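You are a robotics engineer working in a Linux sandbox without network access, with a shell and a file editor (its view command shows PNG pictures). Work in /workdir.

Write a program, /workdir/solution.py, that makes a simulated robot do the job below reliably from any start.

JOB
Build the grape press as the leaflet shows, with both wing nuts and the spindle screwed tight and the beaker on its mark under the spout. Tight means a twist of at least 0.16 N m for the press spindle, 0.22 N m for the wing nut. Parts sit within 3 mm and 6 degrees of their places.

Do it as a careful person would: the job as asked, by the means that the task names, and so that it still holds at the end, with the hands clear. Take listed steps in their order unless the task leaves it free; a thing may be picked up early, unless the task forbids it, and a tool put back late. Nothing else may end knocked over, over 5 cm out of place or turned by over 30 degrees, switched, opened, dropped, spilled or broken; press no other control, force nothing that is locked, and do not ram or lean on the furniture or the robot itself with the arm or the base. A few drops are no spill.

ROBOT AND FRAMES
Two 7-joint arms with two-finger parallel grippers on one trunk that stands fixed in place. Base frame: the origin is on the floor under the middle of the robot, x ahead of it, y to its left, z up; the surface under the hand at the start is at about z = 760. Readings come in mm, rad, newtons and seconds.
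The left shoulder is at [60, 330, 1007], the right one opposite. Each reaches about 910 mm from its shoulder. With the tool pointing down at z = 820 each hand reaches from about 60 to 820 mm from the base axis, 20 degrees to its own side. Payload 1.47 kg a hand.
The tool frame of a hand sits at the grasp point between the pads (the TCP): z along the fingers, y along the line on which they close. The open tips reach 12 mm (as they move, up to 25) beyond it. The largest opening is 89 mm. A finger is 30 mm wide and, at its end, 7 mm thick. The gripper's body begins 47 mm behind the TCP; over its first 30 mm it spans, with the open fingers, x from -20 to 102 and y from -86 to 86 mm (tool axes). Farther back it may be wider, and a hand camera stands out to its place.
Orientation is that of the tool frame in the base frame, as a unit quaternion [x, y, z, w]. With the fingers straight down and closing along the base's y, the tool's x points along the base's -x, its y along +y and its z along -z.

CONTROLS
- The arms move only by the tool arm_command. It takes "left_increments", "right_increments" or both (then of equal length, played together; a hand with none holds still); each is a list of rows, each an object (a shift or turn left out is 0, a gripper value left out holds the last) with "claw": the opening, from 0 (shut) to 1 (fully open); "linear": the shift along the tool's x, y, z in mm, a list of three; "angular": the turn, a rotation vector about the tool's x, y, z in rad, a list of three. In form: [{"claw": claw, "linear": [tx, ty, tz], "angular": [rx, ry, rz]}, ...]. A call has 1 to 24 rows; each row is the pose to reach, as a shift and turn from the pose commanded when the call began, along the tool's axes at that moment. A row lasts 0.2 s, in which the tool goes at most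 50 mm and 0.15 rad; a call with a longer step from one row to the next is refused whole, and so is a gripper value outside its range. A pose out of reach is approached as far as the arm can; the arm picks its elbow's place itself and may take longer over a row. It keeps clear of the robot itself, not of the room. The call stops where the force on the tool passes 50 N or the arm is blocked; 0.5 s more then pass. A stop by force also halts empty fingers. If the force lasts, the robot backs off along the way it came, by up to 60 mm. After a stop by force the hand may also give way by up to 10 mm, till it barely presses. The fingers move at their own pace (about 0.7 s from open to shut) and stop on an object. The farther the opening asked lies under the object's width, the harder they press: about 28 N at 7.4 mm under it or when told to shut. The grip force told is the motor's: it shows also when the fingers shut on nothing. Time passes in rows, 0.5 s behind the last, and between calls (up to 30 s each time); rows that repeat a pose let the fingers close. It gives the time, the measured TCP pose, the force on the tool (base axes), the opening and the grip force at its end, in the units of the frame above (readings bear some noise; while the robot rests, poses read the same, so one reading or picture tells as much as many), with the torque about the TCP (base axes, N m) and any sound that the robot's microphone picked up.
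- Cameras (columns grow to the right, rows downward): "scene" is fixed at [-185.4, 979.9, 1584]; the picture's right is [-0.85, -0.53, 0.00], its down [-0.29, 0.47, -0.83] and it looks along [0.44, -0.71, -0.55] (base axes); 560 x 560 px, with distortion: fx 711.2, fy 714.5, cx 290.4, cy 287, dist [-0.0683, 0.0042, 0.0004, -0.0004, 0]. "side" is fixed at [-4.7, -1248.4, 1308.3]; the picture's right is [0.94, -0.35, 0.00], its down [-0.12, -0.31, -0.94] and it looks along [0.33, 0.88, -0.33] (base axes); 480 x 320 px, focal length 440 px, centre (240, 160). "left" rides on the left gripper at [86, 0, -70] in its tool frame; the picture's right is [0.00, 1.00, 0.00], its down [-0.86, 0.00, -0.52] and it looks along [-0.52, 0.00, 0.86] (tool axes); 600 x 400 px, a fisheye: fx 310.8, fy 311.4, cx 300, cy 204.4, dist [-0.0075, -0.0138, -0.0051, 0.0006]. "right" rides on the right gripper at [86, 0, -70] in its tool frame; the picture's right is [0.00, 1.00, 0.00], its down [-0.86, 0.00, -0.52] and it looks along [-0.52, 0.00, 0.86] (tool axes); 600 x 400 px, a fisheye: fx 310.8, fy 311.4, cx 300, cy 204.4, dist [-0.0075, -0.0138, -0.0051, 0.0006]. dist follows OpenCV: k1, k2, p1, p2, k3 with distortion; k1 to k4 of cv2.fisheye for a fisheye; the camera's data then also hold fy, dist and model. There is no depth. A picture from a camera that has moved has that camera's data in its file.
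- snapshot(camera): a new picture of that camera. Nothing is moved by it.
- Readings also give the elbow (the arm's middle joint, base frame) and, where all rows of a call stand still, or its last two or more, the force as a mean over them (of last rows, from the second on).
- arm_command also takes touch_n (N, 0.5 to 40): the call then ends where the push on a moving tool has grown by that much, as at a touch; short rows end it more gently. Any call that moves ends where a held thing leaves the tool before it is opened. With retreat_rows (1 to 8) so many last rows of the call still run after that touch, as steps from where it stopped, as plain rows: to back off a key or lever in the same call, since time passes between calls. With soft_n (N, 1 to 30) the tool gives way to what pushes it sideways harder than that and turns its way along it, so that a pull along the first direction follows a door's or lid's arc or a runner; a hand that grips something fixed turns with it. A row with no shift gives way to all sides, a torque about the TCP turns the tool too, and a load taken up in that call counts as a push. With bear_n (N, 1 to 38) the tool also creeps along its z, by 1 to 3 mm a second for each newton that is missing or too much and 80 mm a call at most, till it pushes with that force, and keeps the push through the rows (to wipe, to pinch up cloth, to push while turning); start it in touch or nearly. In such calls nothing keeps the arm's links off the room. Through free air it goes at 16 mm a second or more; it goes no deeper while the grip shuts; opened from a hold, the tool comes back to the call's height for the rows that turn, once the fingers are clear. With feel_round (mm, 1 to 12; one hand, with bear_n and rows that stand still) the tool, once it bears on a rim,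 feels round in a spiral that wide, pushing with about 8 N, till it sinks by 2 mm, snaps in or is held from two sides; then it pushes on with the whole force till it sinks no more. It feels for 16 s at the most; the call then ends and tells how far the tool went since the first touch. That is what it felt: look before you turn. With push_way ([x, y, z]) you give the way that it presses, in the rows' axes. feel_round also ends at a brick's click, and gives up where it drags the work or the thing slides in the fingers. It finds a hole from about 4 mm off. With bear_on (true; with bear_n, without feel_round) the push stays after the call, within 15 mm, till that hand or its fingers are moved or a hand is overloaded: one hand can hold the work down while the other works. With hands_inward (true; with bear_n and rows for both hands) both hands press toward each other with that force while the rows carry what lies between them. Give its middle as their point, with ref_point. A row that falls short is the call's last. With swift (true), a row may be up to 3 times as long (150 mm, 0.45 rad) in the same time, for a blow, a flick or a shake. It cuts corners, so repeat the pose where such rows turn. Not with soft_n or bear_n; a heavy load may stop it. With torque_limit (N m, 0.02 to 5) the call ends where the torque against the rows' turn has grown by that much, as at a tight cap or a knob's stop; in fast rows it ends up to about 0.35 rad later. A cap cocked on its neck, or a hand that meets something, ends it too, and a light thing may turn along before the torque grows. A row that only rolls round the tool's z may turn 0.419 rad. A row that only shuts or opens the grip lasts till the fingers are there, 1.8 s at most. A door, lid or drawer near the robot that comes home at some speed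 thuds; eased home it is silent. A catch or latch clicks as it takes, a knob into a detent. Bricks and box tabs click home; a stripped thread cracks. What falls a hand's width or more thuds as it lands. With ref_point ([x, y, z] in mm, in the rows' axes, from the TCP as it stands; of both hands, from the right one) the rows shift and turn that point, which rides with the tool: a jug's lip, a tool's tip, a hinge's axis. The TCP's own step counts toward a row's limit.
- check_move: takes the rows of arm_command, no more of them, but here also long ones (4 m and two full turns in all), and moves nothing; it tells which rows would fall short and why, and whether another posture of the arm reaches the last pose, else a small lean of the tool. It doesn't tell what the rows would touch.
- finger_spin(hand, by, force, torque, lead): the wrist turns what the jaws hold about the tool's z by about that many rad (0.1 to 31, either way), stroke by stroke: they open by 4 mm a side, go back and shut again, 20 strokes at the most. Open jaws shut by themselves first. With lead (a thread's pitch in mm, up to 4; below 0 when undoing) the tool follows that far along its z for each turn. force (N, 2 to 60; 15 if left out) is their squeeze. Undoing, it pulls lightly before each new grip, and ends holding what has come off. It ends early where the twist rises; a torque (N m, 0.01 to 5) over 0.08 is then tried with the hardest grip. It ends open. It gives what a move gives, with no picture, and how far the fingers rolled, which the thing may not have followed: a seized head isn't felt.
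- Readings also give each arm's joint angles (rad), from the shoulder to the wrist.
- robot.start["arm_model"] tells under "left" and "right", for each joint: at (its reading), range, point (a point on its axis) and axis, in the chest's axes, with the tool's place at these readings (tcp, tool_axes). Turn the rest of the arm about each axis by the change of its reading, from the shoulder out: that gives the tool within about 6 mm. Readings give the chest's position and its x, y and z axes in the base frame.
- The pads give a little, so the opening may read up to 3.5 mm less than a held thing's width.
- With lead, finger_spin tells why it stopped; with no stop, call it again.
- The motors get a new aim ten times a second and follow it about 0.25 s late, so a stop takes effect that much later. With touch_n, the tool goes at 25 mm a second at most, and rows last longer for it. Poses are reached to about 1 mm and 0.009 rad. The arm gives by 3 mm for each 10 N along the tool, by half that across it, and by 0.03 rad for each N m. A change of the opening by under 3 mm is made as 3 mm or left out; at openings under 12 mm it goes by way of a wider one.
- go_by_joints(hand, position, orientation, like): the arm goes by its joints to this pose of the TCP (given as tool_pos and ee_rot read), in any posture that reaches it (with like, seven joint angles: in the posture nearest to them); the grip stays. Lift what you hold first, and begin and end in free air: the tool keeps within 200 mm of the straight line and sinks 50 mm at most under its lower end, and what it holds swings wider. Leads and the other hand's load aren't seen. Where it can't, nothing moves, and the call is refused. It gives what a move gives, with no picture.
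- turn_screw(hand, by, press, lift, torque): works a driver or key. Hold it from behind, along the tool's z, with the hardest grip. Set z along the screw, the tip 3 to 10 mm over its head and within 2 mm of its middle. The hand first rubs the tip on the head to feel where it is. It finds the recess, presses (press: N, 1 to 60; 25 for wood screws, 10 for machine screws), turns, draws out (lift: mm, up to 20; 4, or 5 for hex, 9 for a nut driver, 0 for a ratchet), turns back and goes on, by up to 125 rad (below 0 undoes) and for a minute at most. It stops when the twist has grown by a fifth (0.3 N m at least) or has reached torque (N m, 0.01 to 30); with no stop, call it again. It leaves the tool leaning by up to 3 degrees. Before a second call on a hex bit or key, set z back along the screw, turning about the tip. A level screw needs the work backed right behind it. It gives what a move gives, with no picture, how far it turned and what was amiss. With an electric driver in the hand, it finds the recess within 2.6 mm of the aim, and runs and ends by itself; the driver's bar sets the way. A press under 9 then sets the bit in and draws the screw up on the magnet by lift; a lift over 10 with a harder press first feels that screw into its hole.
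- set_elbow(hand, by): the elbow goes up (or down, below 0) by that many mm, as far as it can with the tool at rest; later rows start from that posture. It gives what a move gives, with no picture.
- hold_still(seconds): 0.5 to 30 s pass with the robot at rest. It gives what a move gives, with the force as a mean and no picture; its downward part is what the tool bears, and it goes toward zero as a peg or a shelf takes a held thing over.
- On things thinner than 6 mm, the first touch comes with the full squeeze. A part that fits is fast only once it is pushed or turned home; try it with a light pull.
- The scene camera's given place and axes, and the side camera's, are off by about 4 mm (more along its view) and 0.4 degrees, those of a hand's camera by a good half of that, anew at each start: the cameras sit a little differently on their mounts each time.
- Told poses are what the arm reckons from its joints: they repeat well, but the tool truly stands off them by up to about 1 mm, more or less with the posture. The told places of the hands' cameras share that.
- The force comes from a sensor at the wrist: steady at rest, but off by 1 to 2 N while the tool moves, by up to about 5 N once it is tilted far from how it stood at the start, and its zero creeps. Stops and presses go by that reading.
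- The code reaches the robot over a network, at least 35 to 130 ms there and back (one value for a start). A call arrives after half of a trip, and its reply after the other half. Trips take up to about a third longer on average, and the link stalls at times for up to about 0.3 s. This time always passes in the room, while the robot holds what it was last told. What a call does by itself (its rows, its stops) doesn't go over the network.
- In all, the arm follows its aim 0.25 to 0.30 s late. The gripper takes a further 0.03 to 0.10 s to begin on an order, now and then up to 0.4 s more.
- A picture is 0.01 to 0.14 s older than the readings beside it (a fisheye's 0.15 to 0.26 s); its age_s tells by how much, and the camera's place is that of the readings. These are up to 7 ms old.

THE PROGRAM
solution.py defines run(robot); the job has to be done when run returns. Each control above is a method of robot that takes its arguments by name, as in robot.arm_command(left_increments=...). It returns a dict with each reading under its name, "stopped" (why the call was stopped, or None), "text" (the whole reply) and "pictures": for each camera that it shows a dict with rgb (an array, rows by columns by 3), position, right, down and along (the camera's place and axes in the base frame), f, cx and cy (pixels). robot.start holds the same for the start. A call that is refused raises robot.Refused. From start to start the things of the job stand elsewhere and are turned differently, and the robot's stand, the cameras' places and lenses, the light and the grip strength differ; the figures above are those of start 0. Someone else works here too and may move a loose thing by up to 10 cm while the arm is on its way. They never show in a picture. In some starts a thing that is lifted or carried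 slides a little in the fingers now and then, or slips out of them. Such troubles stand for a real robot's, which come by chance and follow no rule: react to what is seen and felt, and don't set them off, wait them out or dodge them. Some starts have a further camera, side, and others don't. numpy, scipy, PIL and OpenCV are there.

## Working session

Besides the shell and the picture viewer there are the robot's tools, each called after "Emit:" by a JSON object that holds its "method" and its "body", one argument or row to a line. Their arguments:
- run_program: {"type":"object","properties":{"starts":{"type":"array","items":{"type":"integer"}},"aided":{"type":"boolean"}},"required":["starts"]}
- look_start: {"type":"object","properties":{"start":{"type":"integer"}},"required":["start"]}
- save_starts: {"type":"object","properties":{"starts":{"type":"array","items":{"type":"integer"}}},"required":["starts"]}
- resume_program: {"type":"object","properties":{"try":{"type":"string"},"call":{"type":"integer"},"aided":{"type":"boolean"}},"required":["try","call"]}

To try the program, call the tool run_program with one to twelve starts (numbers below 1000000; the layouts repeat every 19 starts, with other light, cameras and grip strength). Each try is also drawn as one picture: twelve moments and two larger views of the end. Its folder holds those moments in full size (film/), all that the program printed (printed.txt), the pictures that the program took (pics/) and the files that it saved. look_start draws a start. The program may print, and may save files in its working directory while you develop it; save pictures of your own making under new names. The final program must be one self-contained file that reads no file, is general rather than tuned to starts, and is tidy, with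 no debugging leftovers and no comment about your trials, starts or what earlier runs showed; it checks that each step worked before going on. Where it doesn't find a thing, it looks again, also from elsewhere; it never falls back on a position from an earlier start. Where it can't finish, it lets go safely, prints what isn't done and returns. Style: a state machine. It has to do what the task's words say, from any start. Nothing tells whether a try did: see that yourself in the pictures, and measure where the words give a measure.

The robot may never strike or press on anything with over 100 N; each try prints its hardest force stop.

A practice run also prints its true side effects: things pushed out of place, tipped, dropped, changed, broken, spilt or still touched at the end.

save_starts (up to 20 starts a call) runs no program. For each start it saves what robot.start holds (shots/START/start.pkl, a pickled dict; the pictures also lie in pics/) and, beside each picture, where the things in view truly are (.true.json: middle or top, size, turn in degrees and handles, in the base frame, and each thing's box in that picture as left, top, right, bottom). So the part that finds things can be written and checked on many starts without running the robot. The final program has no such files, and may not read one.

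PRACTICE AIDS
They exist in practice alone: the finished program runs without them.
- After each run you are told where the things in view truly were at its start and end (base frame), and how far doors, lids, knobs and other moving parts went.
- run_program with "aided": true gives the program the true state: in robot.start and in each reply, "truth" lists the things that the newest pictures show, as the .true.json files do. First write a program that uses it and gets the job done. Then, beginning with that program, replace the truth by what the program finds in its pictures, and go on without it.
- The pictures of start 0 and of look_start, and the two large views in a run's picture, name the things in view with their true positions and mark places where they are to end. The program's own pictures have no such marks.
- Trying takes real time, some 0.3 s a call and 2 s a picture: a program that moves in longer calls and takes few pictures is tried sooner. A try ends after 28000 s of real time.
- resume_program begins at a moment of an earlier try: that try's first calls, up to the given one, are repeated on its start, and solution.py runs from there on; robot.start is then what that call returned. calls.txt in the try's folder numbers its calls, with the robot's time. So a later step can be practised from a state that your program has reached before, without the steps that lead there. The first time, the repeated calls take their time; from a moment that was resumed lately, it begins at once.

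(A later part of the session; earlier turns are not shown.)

```bash
cd /workdir; cat src/c_kit.py src/c_spot.py
```

```text
# ---------------------------------------------------------------- the kit

PLATE = 834.0
SHOULDER = 932.0
ROD_TOP = 964.0
SLOT_RADIUS = 56.1
RAILS = (-125.4, -70.4)
BLOCK = np.array([100.0, -55.0, 810.0])
MARK = np.array([-118.1, 0.0, 771.9])


def slot_frame(k):
    return turn(EZ * k * math.pi / 5) @ pose((SLOT_RADIUS, 0, 0))


def press_shape(step, whole=True):
    """The press base, about the middle of its pan, with x pointing away from the spout."""
    s = Shape(step)
    for k in range(10):
        s.join(Shape(step).outline(np.array([(-4.7, -14.4, PLATE), (4.7, -14.4, PLATE),
                                             (4.7, 14.4, PLATE), (-4.7, 14.4, PLATE)])), slot_frame(k))
    s.rim(70, PLATE).rim(86, 828.5).fill(drum(70, 815, PLATE, n=24), drum(86, 810, 828, n=32), drum(55, BOARD, 810))
    s.box(-150, 90, -118, 118, TABLE, BOARD, foot=False)
    s.fill(block(-148, 88, -116, 116, TABLE, MARK[2]), block(-107, -80, -10, 10, 814, 823))
    for y in (-1, 1):
        s.line((-107, 10 * y, 823), (-88, 10 * y, 823))
        if whole:
            s.cylinder(7, BOARD, SHOULDER, (0, 100 * y, 0), (False, True))
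            s.cylinder(4, SHOULDER, ROD_TOP, (0, 100 * y, 0), (False, True))
    if whole:
        s.rim(24.1, 0, 1, 0, MARK).rim(27.3, 0, 1, 0, MARK)
    return s


def stave_shape(step):
    return Shape(step).stack((2.7, 12.2, 0), (4.5, 14, 3), (4.5, 14, 73), (2.7, 12.2, 76))


def band(shape, inner, outer, z0, z1):
    """Fills a ring's wall with short straight pieces."""
    for k in range(16):
        ends = [(r * math.cos(a), r * math.sin(a), z) for r in (inner / math.cos(0.2), outer)
                for a in (-math.pi / 16, math.pi / 16) for z in (z0, z1)]
        shape.fill(Solid(ends).at(turn(EZ * k * math.pi / 8)))
    return shape


def lugs_shape(step, height):
    return Shape(step).box(66, 87.5, -3.5, 3.5, 0, height).box(-87.5, -66, -3.5, 3.5, 0, height)


def hoop_shape(step):
    s = lugs_shape(step, 16).rim(67, 16).rim(63.5, 16, 1, -1).rim(67, 0, -1).rim(63.5, 0, -1, -1)
    return band(s, 63, 67, 0, 16)


def ring_shape(step):
    s = lugs_shape(step, 14).rim(67, 19).rim(53.5, 19, 1, -1).rim(67, 0, -1).rim(63.5, 0, -1, -1)
    return band(band(s, 63, 67, 0, 16), 53.5, 67, 16, 19)


def plunger_shape(step):
    return Shape(step).cylinder(48.5, 0, 13).cylinder(12, 13, 75.5, ends=(False, True))


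def yoke_shape(step):
    s = Shape(step).box(-15, 15, -114, 114, 0, 18)
    for y, radius in ((-100, 4.5), (0, 6.4), (100, 4.5)):
        s.rim(radius, 18, 1, 0, (0, y, 0)).rim(radius, 0, -1, 0, (0, y, 0))
    return s


def nut_shape(step):
    s = Shape(step).wall(8.8, 0, 13.2, 8, n=24).rim(8.8, 0, -1).rim(8, 13.2).rim(3.8, 13.2, 1, 0).rim(5.5, 0, -1, 0)
    for side in (0, math.pi):
        s.prism([(7.6, 2.1), (18, 8.1), (20, 20.1), (11.9, 22.2), (6.2, 10.9)], -2, 2,
                turn(EZ * side) @ turn(EX * math.pi / 2))
    return s.fill(drum(8.8, 0, 13.2, 8))


def spindle_shape(step):
    """The spindle, about the underside of its six-lobed knob."""
    s = Shape(step).wall(2, -56, -52, 4.4).cylinder(4.4, -52, -31, ends=(False, False))
    s.cylinder(5.2, -31, -18, ends=(False, False)).cylinder(10.7, -18, 0, ends=(True, False))
    n = 6 * round(26 / step)
    edge = circle(1, 0, n) * (23.8 + 1.7 * np.cos(12 * math.pi * np.arange(n) / n))[:, None]
    way = np.roll(edge, -1, 0) - np.roll(edge, 1, 0)
    normal = unit(np.cross(way, EZ))
    s.add(edge, way, -EZ, normal).add(edge + 12 * EZ, way, EZ, normal)
    lobes = np.linalg.norm(edge, axis=1) > 24
    for z in np.arange(step / 2, 12, step):
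        s.add((edge + z * EZ)[lobes], EZ, *[(normal + np.roll(normal, k, 0))[lobes] for k in (1, -1)], smooth=True)
    return s.fill(drum(25.8, -3.8, 12))


def tray_shape(step):
    return Shape(step).box(-155, 155, -135, 135, TABLE, BOARD, foot=False)


def rack_shape(step):
    """The tray with the rails for the staves and the block for the spindle."""
    s = tray_shape(step).box(80, 120, -75, -35, BOARD, BLOCK[2], foot=False).rim(6.4, 0, 1, 0, BLOCK)
    for x in RAILS:
        s.box(x - 11, x - 5, -125, 125, BOARD, 785, foot=False).box(x + 5, x + 11, -125, 125, BOARD, 785, foot=False)
    return s


def mat_shape(step):
    """The tray with the mat for the small parts."""
    return tray_shape(step).box(-140, 140, -126, -76, BOARD, 772, foot=False)


def leaflet_shape(step):
    face = np.array([(0, -210, TABLE), (0, 210, TABLE), (151, 210, 1022), (151, -210, 1022)])
    return Shape(step).outline(face).fill(Solid([*face, (280, -210, TABLE), (280, 210, TABLE)]))


def beaker_shape(step):
    s = Shape(step).wall(24, 5.7, 36).rim(21, 0, -1).rim(24.1, 36).rim(22, 36, 1, -1).rim(21.8, 4.5, 1, 0)
    radial = circle(1, 0, round(150 / step))
    s.add(radial * 24 + 5.7 * EZ, np.cross(EZ, radial), radial - 0.5 * EZ, radial, smooth=True)
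    return band(s.fill(drum(21, 0, 4.4, 23.4)), 22, 24, 4.4, 36)


def lying(axes, spins, period):
    """Rotations that point a part's z along each axis, spun about it in so many steps of a period."""
    out = []
    for axis in axes:
        base = frame((0, 0, 0), axis, np.cross(EZ, axis) if abs(axis[2]) < 0.999 else EX)[:3, :3]
        out += [base @ rot(EZ * period * k / spins) for k in range(spins)]
    return np.array(out)


def rolled(axes, spins):
    """Rotations that point a bar's y along half of some axes, rolled about it in steps of a quarter turn."""
    return lying([axis for axis in axes if axis[1] >= 0], spins, spins * math.pi / 2) @ rot(EX * math.pi / 2)


def directions(step, low=-90, high=90):
    """Directions about step degrees apart, between two elevations."""
    out = []
    for up in np.radians(np.arange(high, low - 1, -step)):
        out += list(circle(math.cos(up), math.sin(up), max(1, round(360 * math.cos(up) / step))))
    return out


def rotations_about_z(half, step):
    return np.array([rot(EZ * a) for a in span(half, step)])


def streaks(length, z):
    """Level rows of probes in many directions."""
    return np.array([np.outer(span(length, length / 4), way) + EZ * z for way in circle(1, 0, 36)[:18]])


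class Kind:
    """A sort of thing: its shape, how to spot it and the ways it may lie.

    Where its middle lies at height over the ground, one set of probes round that middle shows
    its tint and the halo doesn't.
    """

    def __init__(self, name, build, step, middle, height, tint, probes, halo, usual, unusual=None,
                 busy=False, sure=0.55, level=False, weight=0.3, lugs=None):
        self.name, self.shape, self.rough = name, build(step), build(2 * step)
        self.middle, self.height = np.array(middle, float), height
        self.tint, self.probes, self.halo = tint, probes.reshape(-1, *probes.shape[-2:]), halo
        self.usual, self.unusual = usual, usual if unusual is None else unusual
        self.busy, self.sure, self.level, self.weight, self.lugs = busy, sure, level, weight, lugs
        self.corners = np.vstack([s.corners for s in self.shape.solids])
        self.radius = np.linalg.norm(self.corners - self.middle, axis=1).max()
        self.coarse = np.clip(self.radius / 30, 1.3, 2.4)

    def shown_by(self, fit):
        """Whether a fit found enough of the edges, and in more than one picture."""
        return fit.match > self.sure and fit.evidence > 2 * min(self.radius, 35) and len(fit.views) > 1

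    def balls(self):
        return np.vstack([skin(solid, 4 * self.shape.step) for solid in self.shape.solids])


UPRIGHT = [EZ]
TRAY_AREA, TRAY_HALO = grid(span(140, 35), span(120, 30), [0]), circle(1, 0, 4) * (175, 150, 0)
PRESS = Kind('press base', press_shape, 4, (0, 0, PLATE), PLATE - TABLE, 'red', circle(35, 0, 8), circle(110, 0, 8),
             rotations_about_z(0.5, 0.06), lying(UPRIGHT, 90, 2 * math.pi), level=True)
RACK = Kind('rack tray', rack_shape, 5, (0, 0, BOARD), 10, 'warm', TRAY_AREA, TRAY_HALO,
            rotations_about_z(0.2, 0.04), level=True)
MAT = Kind('mat tray', mat_shape, 5, (0, 0, BOARD), 10, 'warm', TRAY_AREA, TRAY_HALO,
           rotations_about_z(0.2, 0.04), level=True)
LEAFLET = Kind('leaflet', leaflet_shape, 5, (75.5, 0, 891), 131, 'white',
               np.array([(75 * u, y, 131 * u) for u in span(0.9, 0.3) for y in span(200, 40)]),
               np.array([(-85, -100, -131), (-85, 100, -131), (-40, -230, -70), (-40, 230, -70)]),
               rotations_about_z(0.3, 0.03), level=True)
STAVE = Kind('stave', stave_shape, 2, (0, 0, 38), 6, 'warm', streaks(30, 3), circle(50, 0, 8),
             lying(directions(9, 0, 0)[:20], 2, math.pi), lying(directions(11, 0), 8, math.pi), busy=True)
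HOOP = Kind('lower hoop', hoop_shape, 3, (0, 0, 8), 8, 'black', circle(65.5, 6, 20), circle(40, 0, 8),
            lying(UPRIGHT, 30, math.pi), lying(directions(9, 18), 1, math.pi), weight=2, lugs=lugs_shape(2, 16))
RING = Kind('top ring', ring_shape, 3, (0, 0, 10), 10, 'grey', circle(60, 8, 20), circle(35, 0, 8),
            lying(UPRIGHT, 30, math.pi), lying(directions(9, 18), 1, math.pi), weight=2, lugs=lugs_shape(2, 14))
PLUNGER = Kind('plunger', plunger_shape, 3, (0, 0, 45), 45, 'grey', circle(6, 29, 4), circle(26, 29, 8),
               lying(UPRIGHT, 1, math.pi), lying(directions(10, -40), 1, math.pi), weight=3)
YOKE = Kind('yoke', yoke_shape, 3, (0, 0, 9), 9, 'red', streaks(112, 8), circle(135, 0, 8),
            lying(UPRIGHT, 60, math.pi), rolled(directions(4, -20, 20), 2), sure=0.68, weight=4)
NUT = Kind('wing nut', nut_shape, 1.5, (0, 0, 9), 9, 'warm', circle(5, 0, 4), circle(32, 0, 8),
           lying(directions(15), 12, math.pi), busy=True, sure=0.5)
SPINDLE = Kind('spindle', spindle_shape, 1.5, (0, 0, 4), 23, 'black', circle(9, 4, 8), circle(45, 0, 8),
               lying(directions(9, 0, 54), 2, math.pi / 3), lying(directions(10), 2, math.pi / 3), sure=0.5, weight=1.6)
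BEAKER = Kind('beaker', beaker_shape, 2, (0, 0, 18), 20, 'enamel', circle(15, 12, 12), circle(42, 8, 8),
              lying(directions(9, 45), 1, math.pi), lying(directions(10), 1, math.pi), sure=0.52)


# ---------------------------------------------------------------- spotting

def hints(kind, views, places, count, blockers=()):
    """The places whose colour and clutter speak most for a thing of this kind."""
    total, seen = np.zeros((len(places), len(kind.probes))), np.zeros(len(places))
    for view in views:
        image = view.tint(kind.tint) * view.corners() if kind.busy else view.tint(kind.tint)
        shown = view.shows(places, blockers)
        inside = view.read(image, view.project(places[shown, None, None] + kind.probes)).mean(2)
        outside = view.read(image, view.project(places[shown, None] + kind.halo)).mean(1, keepdims=True)
        total[shown] += np.sqrt(inside) * (1 - 0.7 * outside)
        seen += shown
    merit, chosen = total.max(1) / (seen + 0.5), []
    while len(chosen) < count and merit.max(initial=0) > 0.1:
        chosen.append(places[merit.argmax()])
        merit[np.linalg.norm(places - chosen[-1], axis=1) < max(20, 0.25 * kind.radius)] = 0
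    return chosen


def peaks(kind, views, centre, rotations, shifts, count, coarse=1.0):
    """The scores and poses at which a thing, its middle shifted from a centre, lies best on the pictures' edges."""
    pixel = min(np.linalg.norm(v.pose[:3, 3] - centre) / v.focal[0] for v in views)
    blur = coarse * float(np.clip(round(1.8 / pixel), 2, 3))
    scores = sweep(kind.rough, kind.middle, views, centre, rotations, shifts, blur)
    found, least = [], 0.6 * scores.max()
    while len(found) < count and scores.max() > least:
        k, i = np.unravel_index(scores.argmax(), scores.shape)
        found.append((scores[k, i], pose(centre + shifts[i] - rotations[k] @ kind.middle, rotations[k])))
        alike = np.einsum('nij,ij->n', rotations, rotations[k]) > 1 + 2 * math.cos(0.45)
        scores[np.ix_(alike, (np.abs(shifts - shifts[i]) / coarse < (10, 10, 5)).all(1))] = -np.inf
    return found


def spot(kind, views, centre, rotations, blockers=()):
    """Fits of a thing whose middle is near a place."""
    views = [view for view in views if view.within(view.project(centre))]
    half, rise, tries, give = (42, 0, 1, LEVEL) if kind.level else (15, 9, 3, LOOSE)
    shifts = grid(span(half, 3), span(half, 3), span(rise, 4.5))
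    return [Fit(kind.shape, T, views, give, blockers=blockers).run(5, 4, 3, 2)
            for _, T in (peaks(kind, views, centre, rotations, shifts, tries) if views else ())]


def guess(kind, views, places, count, blockers):
    """Fits of a thing that lies as usual, at the most promising of some places."""
    return [fit for place in hints(kind, views, places, count, blockers)
            for fit in spot(kind, views, place, kind.usual, blockers)]


def comb(kind, views, places, blockers):
    """Fits of a part that may lie any way round, with its middle at any of some places."""
    starts, cells = [], np.floor(places / (60, 60, 120) - (0, 0, 0.3)) @ (1, 1e3, 1e6)
    for cell in np.unique(cells):
        here = places[cells == cell]
        centre = here.mean(0)
        if len(seeing := [view for view in views if view.within(view.project(centre))]) > 1:
            starts += [(*peak, seeing) for peak in peaks(kind, seeing, centre, kind.unusual, here - centre, 3, kind.coarse)]
    starts.sort(key=lambda start: -start[0])
    over = pose(kind.middle) @ turn(EX * math.pi) @ pose(-kind.middle)
    fits = [Fit(kind.shape, T @ flip, seeing, blockers=blockers).run(*range(round(4 * kind.coarse), 1, -1))
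            for flip, count in ((np.eye(4), 30), (over, 6)) for _, T, seeing in starts[:count]]
    return [by_lugs(kind, fit) for fit in fits] if kind.lugs else fits


def by_lugs(kind, fit):
    """A round part's fit, turned about its axis to where its lugs show best."""
    turns, origin = fit.T[:3, :3] @ rotations_about_z(math.pi / 2, 0.03), fit.T[:3, 3]
    scores = sweep(kind.lugs, np.zeros(3), fit.views, origin, turns, np.zeros((1, 3)), 2)
    return Fit(kind.shape, pose(origin, turns[scores.argmax()]), fit.views, blockers=fit.blockers).run(3, 2)


def best(fits):
    return max(fits, key=lambda fit: fit.match)


def fit_in_hand(kind, hold, view):
    """The fit of a held part: where it was gripped or slid straight down, unless it has clearly swung."""
    _, closing, along = view.tool[:3, :3].T
    down = unit(closing * closing[2] - EZ + 0.01 * along)
    axes, pivot = np.column_stack([np.cross(closing, down), closing, down]), apply(view.tool, 12 * EZ)

    def fit(aside, slide, swing, give, *reaches):
        T = nudged(view.tool @ hold, np.concatenate([axes @ (aside, 0, slide), closing * swing]), pivot)
        return Fit(kind.shape, T, [view], give, axes, pivot=apply(inv(T), pivot)).run(*reaches)
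    firm, *slid = [fit(0, slide, 0, (0.6, 0.4, 1, 0.012, 0.02, 0.012), 4, 3, 2, 2) for slide in (0, 2.5, 5, 7.5, 10)]
    swung = [fit(*moved, (4, 0.5, 4, 0.03, 0.15, 0.03), 6, 4, 3, 2) for moved in grid((-4, 0, 4), (0, 5), span(0.3, 0.15))]
    return max((firm.match, firm), (best(slid).match - 0.025, best(slid)), (best(swung).match - 0.12, best(swung)),
               key=lambda pair: pair[0])[1]
```

```bash
cd /workdir; cat src/d_reach.py src/e_arm.py src/f_scene.py
```

```text
# ---------------------------------------------------------------- reach and room

def downward(position, heading, pitch=0.0):
    """A tool pose with the camera on the side of a heading; pitch tips the fingers away from that side."""
    return flat(*position, heading) @ turn(EX * math.pi) @ turn(-EY * pitch)


class Chain:
    """The joints of one arm."""

    def __init__(self, model, chest):
        self.at = np.array(model['at'], float)
        self.low, self.high = np.array(model['range'], float).T
        self.points, self.axes = apply(chest, model['point']), unit(np.array(model['axis']) @ chest[:3, :3].T)
        self.tool = chest @ frame(model['tcp'], model['tool_axes'][2], model['tool_axes'][0])
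        self.shoulder = self.points[0]
        self.twists = np.zeros((7, 4, 4))
        self.twists[:, :3, :3] = np.cross(np.eye(3), self.axes[:, None])
        self.twists[:, :3, 3] = np.cross(self.points, self.axes)
        self.squares = self.twists @ self.twists
        side = np.sign(self.shoulder[1])
        self.parking = self.postures(downward(self.shoulder + (140, 310 * side, 130), 1.15 * side))[0]
        mirrored = np.vstack([self.joints(self.links(self.parking))[[0, 3, 4]], self.pose(self.parking)[:3, 3]]) * (1, -1, 1)
        self.other_arm = Room(Solid(np.vstack([end + 80 * np.array(directions(45)) for end in ends]))
                              for ends in zip(mirrored, mirrored[1:]))

    def roll(self, q):
        """How far the last joint has rolled the hand the way that tightens a thread."""
        return q[6] * np.sign(self.axes[6] @ self.tool[:3, 2])

    def links(self, q):
        change = (q - self.at)[:, None, None]
        out = np.eye(4) + np.sin(change) * self.twists + (1 - np.cos(change)) * self.squares
        for i in range(1, 7):
            out[i] = out[i - 1] @ out[i]
        return out

    def joints(self, links):
        return np.einsum('nij,nj->ni', links[:, :3, :3], self.points) + links[:, :3, 3]

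    def pose(self, q):
        return self.links(q)[6] @ self.tool

    def jacobian(self, links):
        axes = np.einsum('nij,nj->ni', links[:, :3, :3], self.axes)
        return np.hstack([cross(axes, (links[6] @ self.tool)[:3, 3] - self.joints(links)) / 300, axes]).T

    def solve(self, T, q, stiff=1.0, rounds=24):
        """The joint angles nearest to q for a tool pose; stiff holds the upper arm's roll back."""
        ease = np.array([1, 1, 1 / stiff, 1, 1, 1, 1])
        for _ in range(rounds):
            links = self.links(q)
            now = links[6] @ self.tool
            error = np.concatenate([(T[:3, 3] - now[:3, 3]) / 300, rotvec(T @ inv(now))])
            if np.abs(error).max() < 1e-3:
                return q
            J = self.jacobian(links)
            change = ease * (J.T @ np.linalg.solve((J * ease) @ J.T + 1e-3 * np.eye(6), error))
            q = q + change * min(1, 0.5 / np.abs(change).max())
        return None

    def strain(self, q):
        """0 for an easy posture, over 1 for one too near a joint's end, a stretched arm or a straight wrist."""
        room = np.minimum(q - self.low, self.high - q).min()
        agility = np.linalg.svd(self.jacobian(self.links(q)), compute_uv=False)[-1]
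        return max(0, (0.45 - room) / 0.35, (0.24 - agility) / 0.15)

    def postures(self, T):
        """The elbow-up postures that reach a tool pose, the easiest first."""
        wrist = T[:3, 3] - 247 * T[:3, 2] - self.shoulder
        if np.linalg.norm(wrist) > 730:
            return []
        found = []
        for roll, bend in ((0, 1.3), (1.2, 0.9), (-1.2, 0.9), (0, -0.7)):
            q = np.array([math.atan2(wrist[1], wrist[0]) * self.axes[0, 2], 0, 0, 1.4, roll, bend, 0])
            q = self.solve(T, q, stiff=40)
            if q is not None:
                q[[0, 2, 4, 6]] = wrap(q[[0, 2, 4, 6]])
                if self.strain(q) < 1 and abs(q[2]) < 0.8 and abs(q[4]) < 2.4:
                    found.append(q)
                    if q[5] > 0.6 and abs(q[4]) < 1.2:
                        break
        return sorted(found, key=lambda q: self.strain(q) + 0.3 * abs(q[4]))

    def follow(self, poses, q):
        """The postures along a row of tool poses, or None if the arm can't follow them at ease."""
        path = []
        for T in poses:
            after = self.solve(T, q, rounds=15)
            if after is None or self.strain(after) > 1:
                return None
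            path.append(q := after)
        return path

    def balls(self, q):
        """Balls (centre, radius) round the forearm and the wrist."""
        _, _, _, elbow, wrist, _, flange = self.joints(links := self.links(q))
        side = links[5, :3, :3] @ self.axes[5]
        runs = ((elbow, wrist, 72, 6), (wrist - 25 * side, wrist + 25 * side, 58, 2),
                (wrist, flange - 90 * links[6, :3, :3] @ self.tool[:3, 2], 55, 3))
        return np.vstack([np.column_stack([np.linspace(a, b, n), np.full(n, r)]) for a, b, r, n in runs])

    def clear(self, q, hand, room, berth):
        """Whether the arm keeps a berth from a room, and together with its hand from the other, parked arm."""
        balls = self.balls(q)
        return (room.clearance(balls, berth) >= berth
                and self.other_arm.clearance(np.vstack([balls, placed(hand, self.pose(q))]), berth) >= berth)


@functools.cache
def hand_balls(gap, fine):
    """The gripper and its camera in the tool's frame, in groups of balls; the fingers come first."""
    tip, fingers, knuckles = finger_tip(gap), [], []
    for s in (-1, 1):
        side = [(0, 0), (7, 0), (13.5, -26), (13.5, -44), (0, -44)]
        finger = Solid([(x, s * (gap / 2 + y), tip + z) for x in (-15, 15) for y, z in side])
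        fingers.append(skin(finger, 3.5 if fine else 14))
        side = [(0, tip - 42), (17, tip - 42), (44, -47), (52, -90), (-10, -90)]
        knuckles.append(Solid([(x, s * (gap / 2 + y), z) for x in (-19, 19) for y, z in side]))
    body = [Solid([(x * w, y, z) for x in (-1, 1) for y in (-53, 53) for w, z in ((18, -50), (35, -110), (35, -160))]),
            block(-58, -32, -25, 25, -122, -82), block(74, 112, -14, 14, -102, -66),
            block(37, 88, -14, 14, -130, -90), drum(46, -260, -160, n=8)]
    if not fine:
        return [np.vstack(fingers + [skin(s, 22, 6) for s in knuckles + body])]
    return fingers + [skin(s, 7, 3) for s in knuckles] + [skin(s, 9, 5) for s in body]


def placed(balls, T):
    return np.column_stack([apply(T, balls[:, :3]), balls[:, 3]])


class Room:
    """Solids to keep clear of."""

    def __init__(self, solids):
        self.solids = list(solids)
        self.low = np.array([s.corners.min(0) for s in self.solids])
        self.high = np.array([s.corners.max(0) for s in self.solids])

    def clearance(self, balls, enough):
        """The least distance of some balls from the solids, exact up to enough."""
        points, reach = balls[:, :3], balls[:, 3:] + enough
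        near = ((self.low < (points + reach).max(0)) & (self.high > (points - reach).min(0))).all(1)
        for k in np.nonzero(near)[0]:
            close = ((points + reach > self.low[k]) & (points - reach < self.high[k])).all(1)
            if close.any():
                enough = min(enough, (self.solids[k].distance(points[close]) - balls[close, 3]).min())
        return enough

    def ground(self, xy, ceiling=np.inf):
        """The height of the uppermost solid, under a ceiling, at each of some places."""
        height = np.full(len(xy), TABLE)
        for solid in self.solids:
            up = solid.planes[solid.planes[:, 2] > 0.1]
            top = (-(xy @ up[:, :2].T + up[:, 3]) / up[:, 2]).min(1)
            over = (solid.distance(np.column_stack([xy, top])) < 0.1) & (top < ceiling)
            height = np.where(over, np.maximum(height, top), height)
        return height

    def hand_clearance(self, T, gap, least):
        """The hand's distance from the solids, up to 6 mm. It stops measuring once that is under least."""
        clearance = 6.0
        for balls in hand_balls(round(gap), True):
            if clearance >= least:
                clearance = self.clearance(placed(balls, T), clearance)
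        return clearance


# ---------------------------------------------------------------- moving

OPEN = 89.0


class Trouble(Exception):
    """A step did not work; the state machine decides what to do about it."""


class Arm:
    def __init__(self, robot, name):
        self.robot, self.name = robot, name
        chest = pose(robot.start['chest position'], np.array(robot.start['chest axes']).T)
        self.chain = Chain(robot.start['arm_model'][name], chest)
        self.camera = Camera()
        self.take(robot.start, True)

    def take(self, reply, lost_aim=False):
        """Takes in the readings of a reply."""
        def get(key):
            return np.array(reply[f'{self.name}_{key}'], float)
        self.T = pose(get('tool_pos'), Rotation.from_quat(get('ee_rot')).as_matrix())
        self.q, self.force, self.moment = get('joint angles'), get('force'), get('moment')
        self.gap, self.stopped, self.text = float(get('finger_gap')), reply['stopped'], reply['text']
        if lost_aim or apart(self.T, self.aim)[0] > 8:
            self.aim = self.T
        return reply

    @property
    def roll(self):
        return self.chain.roll(self.q)

    def play(self, poses, gap=None, **options):
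        """Goes through tool poses, one a row. Tells whether it came to the end without a stop."""
        for first in range(0, len(poses), 24):
            rows, back, way = [], inv(self.aim), [self.aim, *poses[first:first + 24]]
            for T in way[1:]:
                rows.append({'linear': (back @ T)[:3, 3].tolist(), 'angular': rotvec(back @ T).tolist()})
                if gap is not None:
                    rows[-1]['claw'] = min(1.0, max(0.0, gap / OPEN))
            reply = self.robot.arm_command(**{f'{self.name}_increments': rows}, **options)
            self.aim = way[-1]
            self.take(reply)
            if self.stopped:
                self.aim = self.T if 'torque_limit' in options else self.nearest_on(way)
                return False
        return True

    def nearest_on(self, way):
        """Where the commanded pose lies after a stop: on the way, as far along as the tool got."""
        def off(T):
            far, angle = apart(T, self.T)
            return far + 60 * angle
        rows = sorted(zip(way, way[1:]), key=lambda ends: off(ends[0]) + off(ends[1]) - apart(*ends)[0])
        best = min((between(*ends, share) for ends in rows[:2] for share in np.linspace(0, 1, 31)), key=off)
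        return best if off(best) < 5 else self.T

    def glide(self, *targets, gap=None, pace=30.0, rest=0, **options):
        """Goes along straight lines, pace mm a row."""
        poses, start = [], self.aim
        for T in targets:
            far, angle = apart(start, T)
            n = math.ceil(max(far / pace, angle / min(0.12, pace / 150), 1e-6))
            poses += [between(start, T, (i + 1) / n) for i in range(n)]
            start = T
        return self.play(poses + [start] * rest, gap, **options)

    def shift(self, by, **options):
        return self.glide(shifted(self.aim, by), **options)

    def feel(self, target, force, slow=8.0):
        """Goes to a pose, the last stretch slowly, or up to a touch. Tells whether the way was free."""
        far = max(apart(self.aim, target)[0], 0.1)
        shares = [*np.arange(20, far - slow, 20) / far, *np.arange(max(far - slow, 1), far, 2) / far, 1]
        return self.play([between(self.aim, target, share) for share in shares], touch_n=force)

    def trim(self):
        """Takes up what the tool lacks of its aim."""
        target, (far, angle) = self.aim, apart(self.T, self.aim)
        if far > 0.35 or angle > 0.004:
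            self.aim = self.T
            self.glide(target)

    def jaws(self, gap):
        return self.play([self.aim], gap)

    def swing(self, q, T=None, splits=2):
        """Goes by the joints to a posture; in halves, and at last in rows, where the robot sees no way."""
        T = self.chain.pose(q) if T is None else T
        try:
            reply = self.robot.go_by_joints(hand=self.name, position=T[:3, 3].tolist(), like=q.tolist(),
                                            orientation=Rotation.from_matrix(T[:3, :3]).as_quat().tolist())
        except self.robot.Refused:
            if not splits:
                return self.glide(T)
            return self.swing((self.q + q) / 2, None, splits - 1) and self.swing(q, T, splits - 1)
        self.aim = T
        self.take(reply)
        return not self.stopped

    def rest(self, seconds=0.5):
        self.take(self.robot.hold_still(seconds=seconds))

    def look(self):
        self.rest()
        picture = self.robot.snapshot(camera=self.name)['pictures'][self.name]
        told = frame(picture['position'], picture['along'], picture['right']) @ inv(MOUNT)
        return View(picture, self.camera, pose(self.T[:3, 3], told[:3, :3]), self.gap)


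# ---------------------------------------------------------------- what stands where

class Thing:
    """A thing whose pose is known. A part that is in its place has a seat: that pose on the press."""

    def __init__(self, kind, T):
        self.kind, self.seat = kind, None
        self.move(T)

    def move(self, T):
        self.T, self.bodies, self.centre = T, self.kind.shape.bodies(T), apply(T, self.kind.middle)


class Scene:
    def __init__(self, shoulders):
        self.things = []
        self.fixtures = [block(-500, 1500, -1500, 1500, TABLE - 100, TABLE)]
        self.fixtures += [drum(75, TABLE, 1080).at(pose((*shoulder[:2], 0))) for shoulder in shoulders]

    def loose(self, kind):
        return [thing for thing in self.things if thing.kind is kind and thing.seat is None]

    def one(self, kind):
        return next(iter(self.loose(kind)), None)

    def note(self, kind, T):
        self.things.append(Thing(kind, T))
        return self.things[-1]

    def is_new(self, kind, T):
        return all(math.dist(apply(T, kind.middle), other.centre) > 12 for other in self.things if other.kind is kind)

    def bodies(self, *but):
        return [body for thing in self.things if thing not in but for body in thing.bodies]

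    def fences(self):
        """What lies beyond the trays isn't known, so the hands keep high there."""
        if not self.one(LEAFLET):
            return [block(150, 1500, -1500, 1500, TABLE, 1030)]
        if not self.one(RACK):
            return [block(-300, 900, 150, 1200, TABLE, 900).at(self.one(PRESS).T)]
        return [fence.at(self.one(RACK).T) for fence in (block(-100, 900, 215, 900, TABLE, 930),
                                                         block(185, 900, 85, 900, TABLE, 810))]

    def table_edge(self):
        """A wall along the table's front edge, a little before the trays."""
        return block(-400, -175, -1500, 1500, TABLE, 900).at(self.one(MAT).T)

    def room(self, *but, fenced=True):
        return Room(self.fixtures + self.bodies(*but) + (self.fences() if fenced else []))

    def unexplained(self, view):
        """A picture without the edges of the things that are known."""
        points, pieces = [], []
        for thing in self.things:
            rows = thing.kind.shape.seen_from(apply(inv(thing.T), view.pose[:3, 3]))
            rows = rows[view.shows(apply(thing.T, rows[:, :3]), self.bodies(thing))]
            points.append(apply(thing.T, rows[:, :3]))
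            pieces.append(rows[:, 3:6] @ thing.T[:3, :3].T * thing.kind.shape.step)
        return view.besides(np.vstack(points), np.vstack(pieces))

    def settled(self, kind, fit):
        """A part's fit, set level on the ground if the pictures allow that; None if it floats or sinks in."""
        room, fit = self.room(fenced=False), by_lugs(kind, fit) if kind.lugs else fit
        ceiling = apply(fit.T, kind.corners)[:, 2].max() + 10
        if tilt_of(fit.T) < 0.15:
            T = flat(*apply(fit.T, kind.middle)[:2], 0, yaw_of(fit.T))
            ground = room.ground(apply(T, kind.corners * 0.8)[:, :2], ceiling)
            T[2, 3] = np.percentile(ground, 80) - kind.corners[:, 2].min()
            if abs(T[2, 3] - fit.T[2, 3]) < 12:
                level = Fit(kind.shape, T, fit.views, LEVEL, blockers=fit.blockers).run(5, 4, 3, 2)
                if level.match > fit.match - 0.13:
                    return level
        middle = np.array([[*apply(fit.T, kind.middle), 0]])
        if abs(room.clearance(placed(kind.balls, fit.T), 9) - 0.5) > 6 or room.clearance(middle, 2) < 2:
            return None
        corners = apply(fit.T, kind.corners)
        gaps = corners[:, 2] - room.ground(corners[:, :2], ceiling)
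        gap = gaps[gaps > -2.5].min(initial=9)
        if gap < 2.5:
            give = (3, 3, 0.15, 0.1, 0.1, 0.1)
            return Fit(kind.shape, shifted(fit.T, -gap * EZ), fit.views, give, blockers=fit.blockers).run(2, 2)
        return fit

    def places(self, centre, half, step, heights):
        """Points at some heights over whatever a part may lie on, in the square round a place."""
        xy, room = centre[:2] + grid(span(half, step), span(half, step)), self.room(fenced=False)
        xy = xy[self.one(LEAFLET).bodies[0].distance(np.column_stack([xy, np.full(len(xy), BOARD)])) > 1]
        floors = np.unique(np.vstack([np.column_stack([xy, room.ground(xy, ceiling)])
                                      for ceiling in (800, 900, np.inf)]), axis=0)
        return np.vstack([floors + EZ * height for height in heights])

    def search(self, kind, views, centre, half, wanted=1, count=5):
        """Looks in the square round a place for things of a kind that lie as usual. Notes and gives them."""
        if kind.level:
            places = np.array([*centre[:2], TABLE + kind.height]) + grid(span(half, 12), span(half, 12), [0])
        else:
            places = self.places(centre, half, 5, [kind.height])
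        found = []
        for fit in self.telling(kind, guess(kind, views, places, count, self.bodies())):
            if len(found) < wanted and (fit := fit if kind.level else self.settled(kind, fit)):
                found.append(self.note(kind, fit.T))
        return found

    def search_closely(self, kind, views, centre, half):
        """The fit of a part that is not yet known and may lie any way round in the square about a place; or None."""
        views, blockers = [self.unexplained(view) for view in views], self.bodies()
        thinnest = np.abs(kind.corners - kind.middle).max(0).min()
        heights = np.arange(min(thinnest, 20), min(kind.radius + 10, 70), 5 * kind.coarse)
        fits = guess(kind, views, self.places(centre, half, 5, [kind.height]), 5, blockers)
        fits += comb(kind, views, self.places(centre, half, 2.8 * kind.coarse, heights), blockers)
        return next(self.telling(kind, fits), None)

    def telling(self, kind, fits):
        """Those of some fits that show a new thing, the clearest first."""
        for fit in sorted(fits, key=lambda fit: -fit.evidence):
            if kind.shown_by(fit) and self.is_new(kind, fit.T):
                yield fit

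    def review(self, views):
        """Follows the trays and the loose parts that some pictures show. Forgets and gives those that are gone."""
        parts = [thing for thing in self.things if thing.seat is None and not thing.kind.level]
        for tray in (self.one(RACK), self.one(MAT)):
            fit = self.refit(tray, views, LEVEL, 5, 4, 3, 2)
            if fit.length > 1500 and fit.match < 0.55:
                fit = best([fit, *spot(tray.kind, views, tray.centre, tray.kind.usual @ tray.T[:3, :3], fit.blockers)])
            change = fit.T @ inv(tray.T)
            if fit.length > 1500 and fit.match > 0.6 and np.dot(apart(fit.T, tray.T), (1, 100)) > 3:
                for thing in [tray, *(part for part in parts if tray.bodies[0].distance(part.centre * (1, 1, 0) + EZ * 765) < 0)]:
                    thing.move(change @ thing.T)
        fits = [self.refit(part, views, (1.5, 1.5, 0.5, 0.01, 0.01, 0.05), 4, 3, 2) for part in parts]
        gone = [part for part, fit in zip(parts, fits) if fit.length > 5 * part.kind.radius and fit.match < 0.47]
        self.things = [thing for thing in self.things if thing not in gone]
        return gone

    def refit(self, thing, views, give, *reaches, **options):
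        return Fit(thing.kind.shape, thing.T, views, give, blockers=self.bodies(thing), **options).run(*reaches)

    def recognise(self, kind, views, poses, give, *but):
        """The best fit of a part from some likely poses; the things in but don't hide it."""
        blockers = self.bodies(*but)
        return best(Fit(kind.shape, T, views, give, blockers=blockers).run(*reaches)
                    for T in poses for reaches in ((3, 2, 2), (6, 4, 3, 2, 2)))

    def assembly(self, *but):
        """The shape of the press with the parts that are in their places."""
        shape = Shape(PRESS.shape.step).join(PRESS.shape)
        for thing in self.things:
            if thing.seat is not None and thing not in but:
                shape.join(thing.kind.rough, thing.seat)
        return shape

    def move_press(self, T):
        self.one(PRESS).move(T)
        for thing in self.things:
            if thing.seat is not None:
                thing.move(T @ thing.seat)

    def fit_press(self, views, T, give, *but, **options):
        """Fits the press as it stands; the things in but only hide it."""
        hiding = [thing for thing in self.things if thing.kind is not PRESS and (thing.seat is None or thing in but)]
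        fit = Fit(self.assembly(*but), T, views, (give, give, 0.4, 1e-3, 1e-3, give / 100),
                  blockers=[body for thing in hiding for body in thing.bodies], **options)
        return fit.run(*range(2 * give + 2, 1, -1), 1.5)

    def search_press(self, views, *but):
        """The best fit of the press, with what is built on it, where it stood or up to 12 cm from there."""
        press, built = self.one(PRESS), copy.copy(PRESS)
        fits = [self.fit_press(views, press.T, 5, *but)]
        built.shape = built.rough = self.assembly(*but)
        for aside in grid(span(80, 80), span(80, 80), [0]) if fits[0].match < 0.6 else ():
            for fit in spot(built, views, press.centre + aside, PRESS.usual @ press.T[:3, :3]):
                fits.append(self.fit_press(views, fit.T, 5, *but))
        return best(fits)

    def find_staves(self, views):
        """Notes a stave at each place in the rails that isn't seen to be empty."""
        rack = self.one(RACK).T
        poses = [rack @ pose((x, y, BOARD)) for x in RAILS for y in span(104, 52)]
        for stave in [self.note(STAVE, T) for T in poses if self.is_new(STAVE, T)]:
            fit = self.refit(stave, views, (1, 4, 0.3, 1e-3, 1e-3, 1e-3), 6, 4, 3, 2)
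            stave.move(fit.T)
            if fit.evidence < -25:
                self.things.remove(stave)
```

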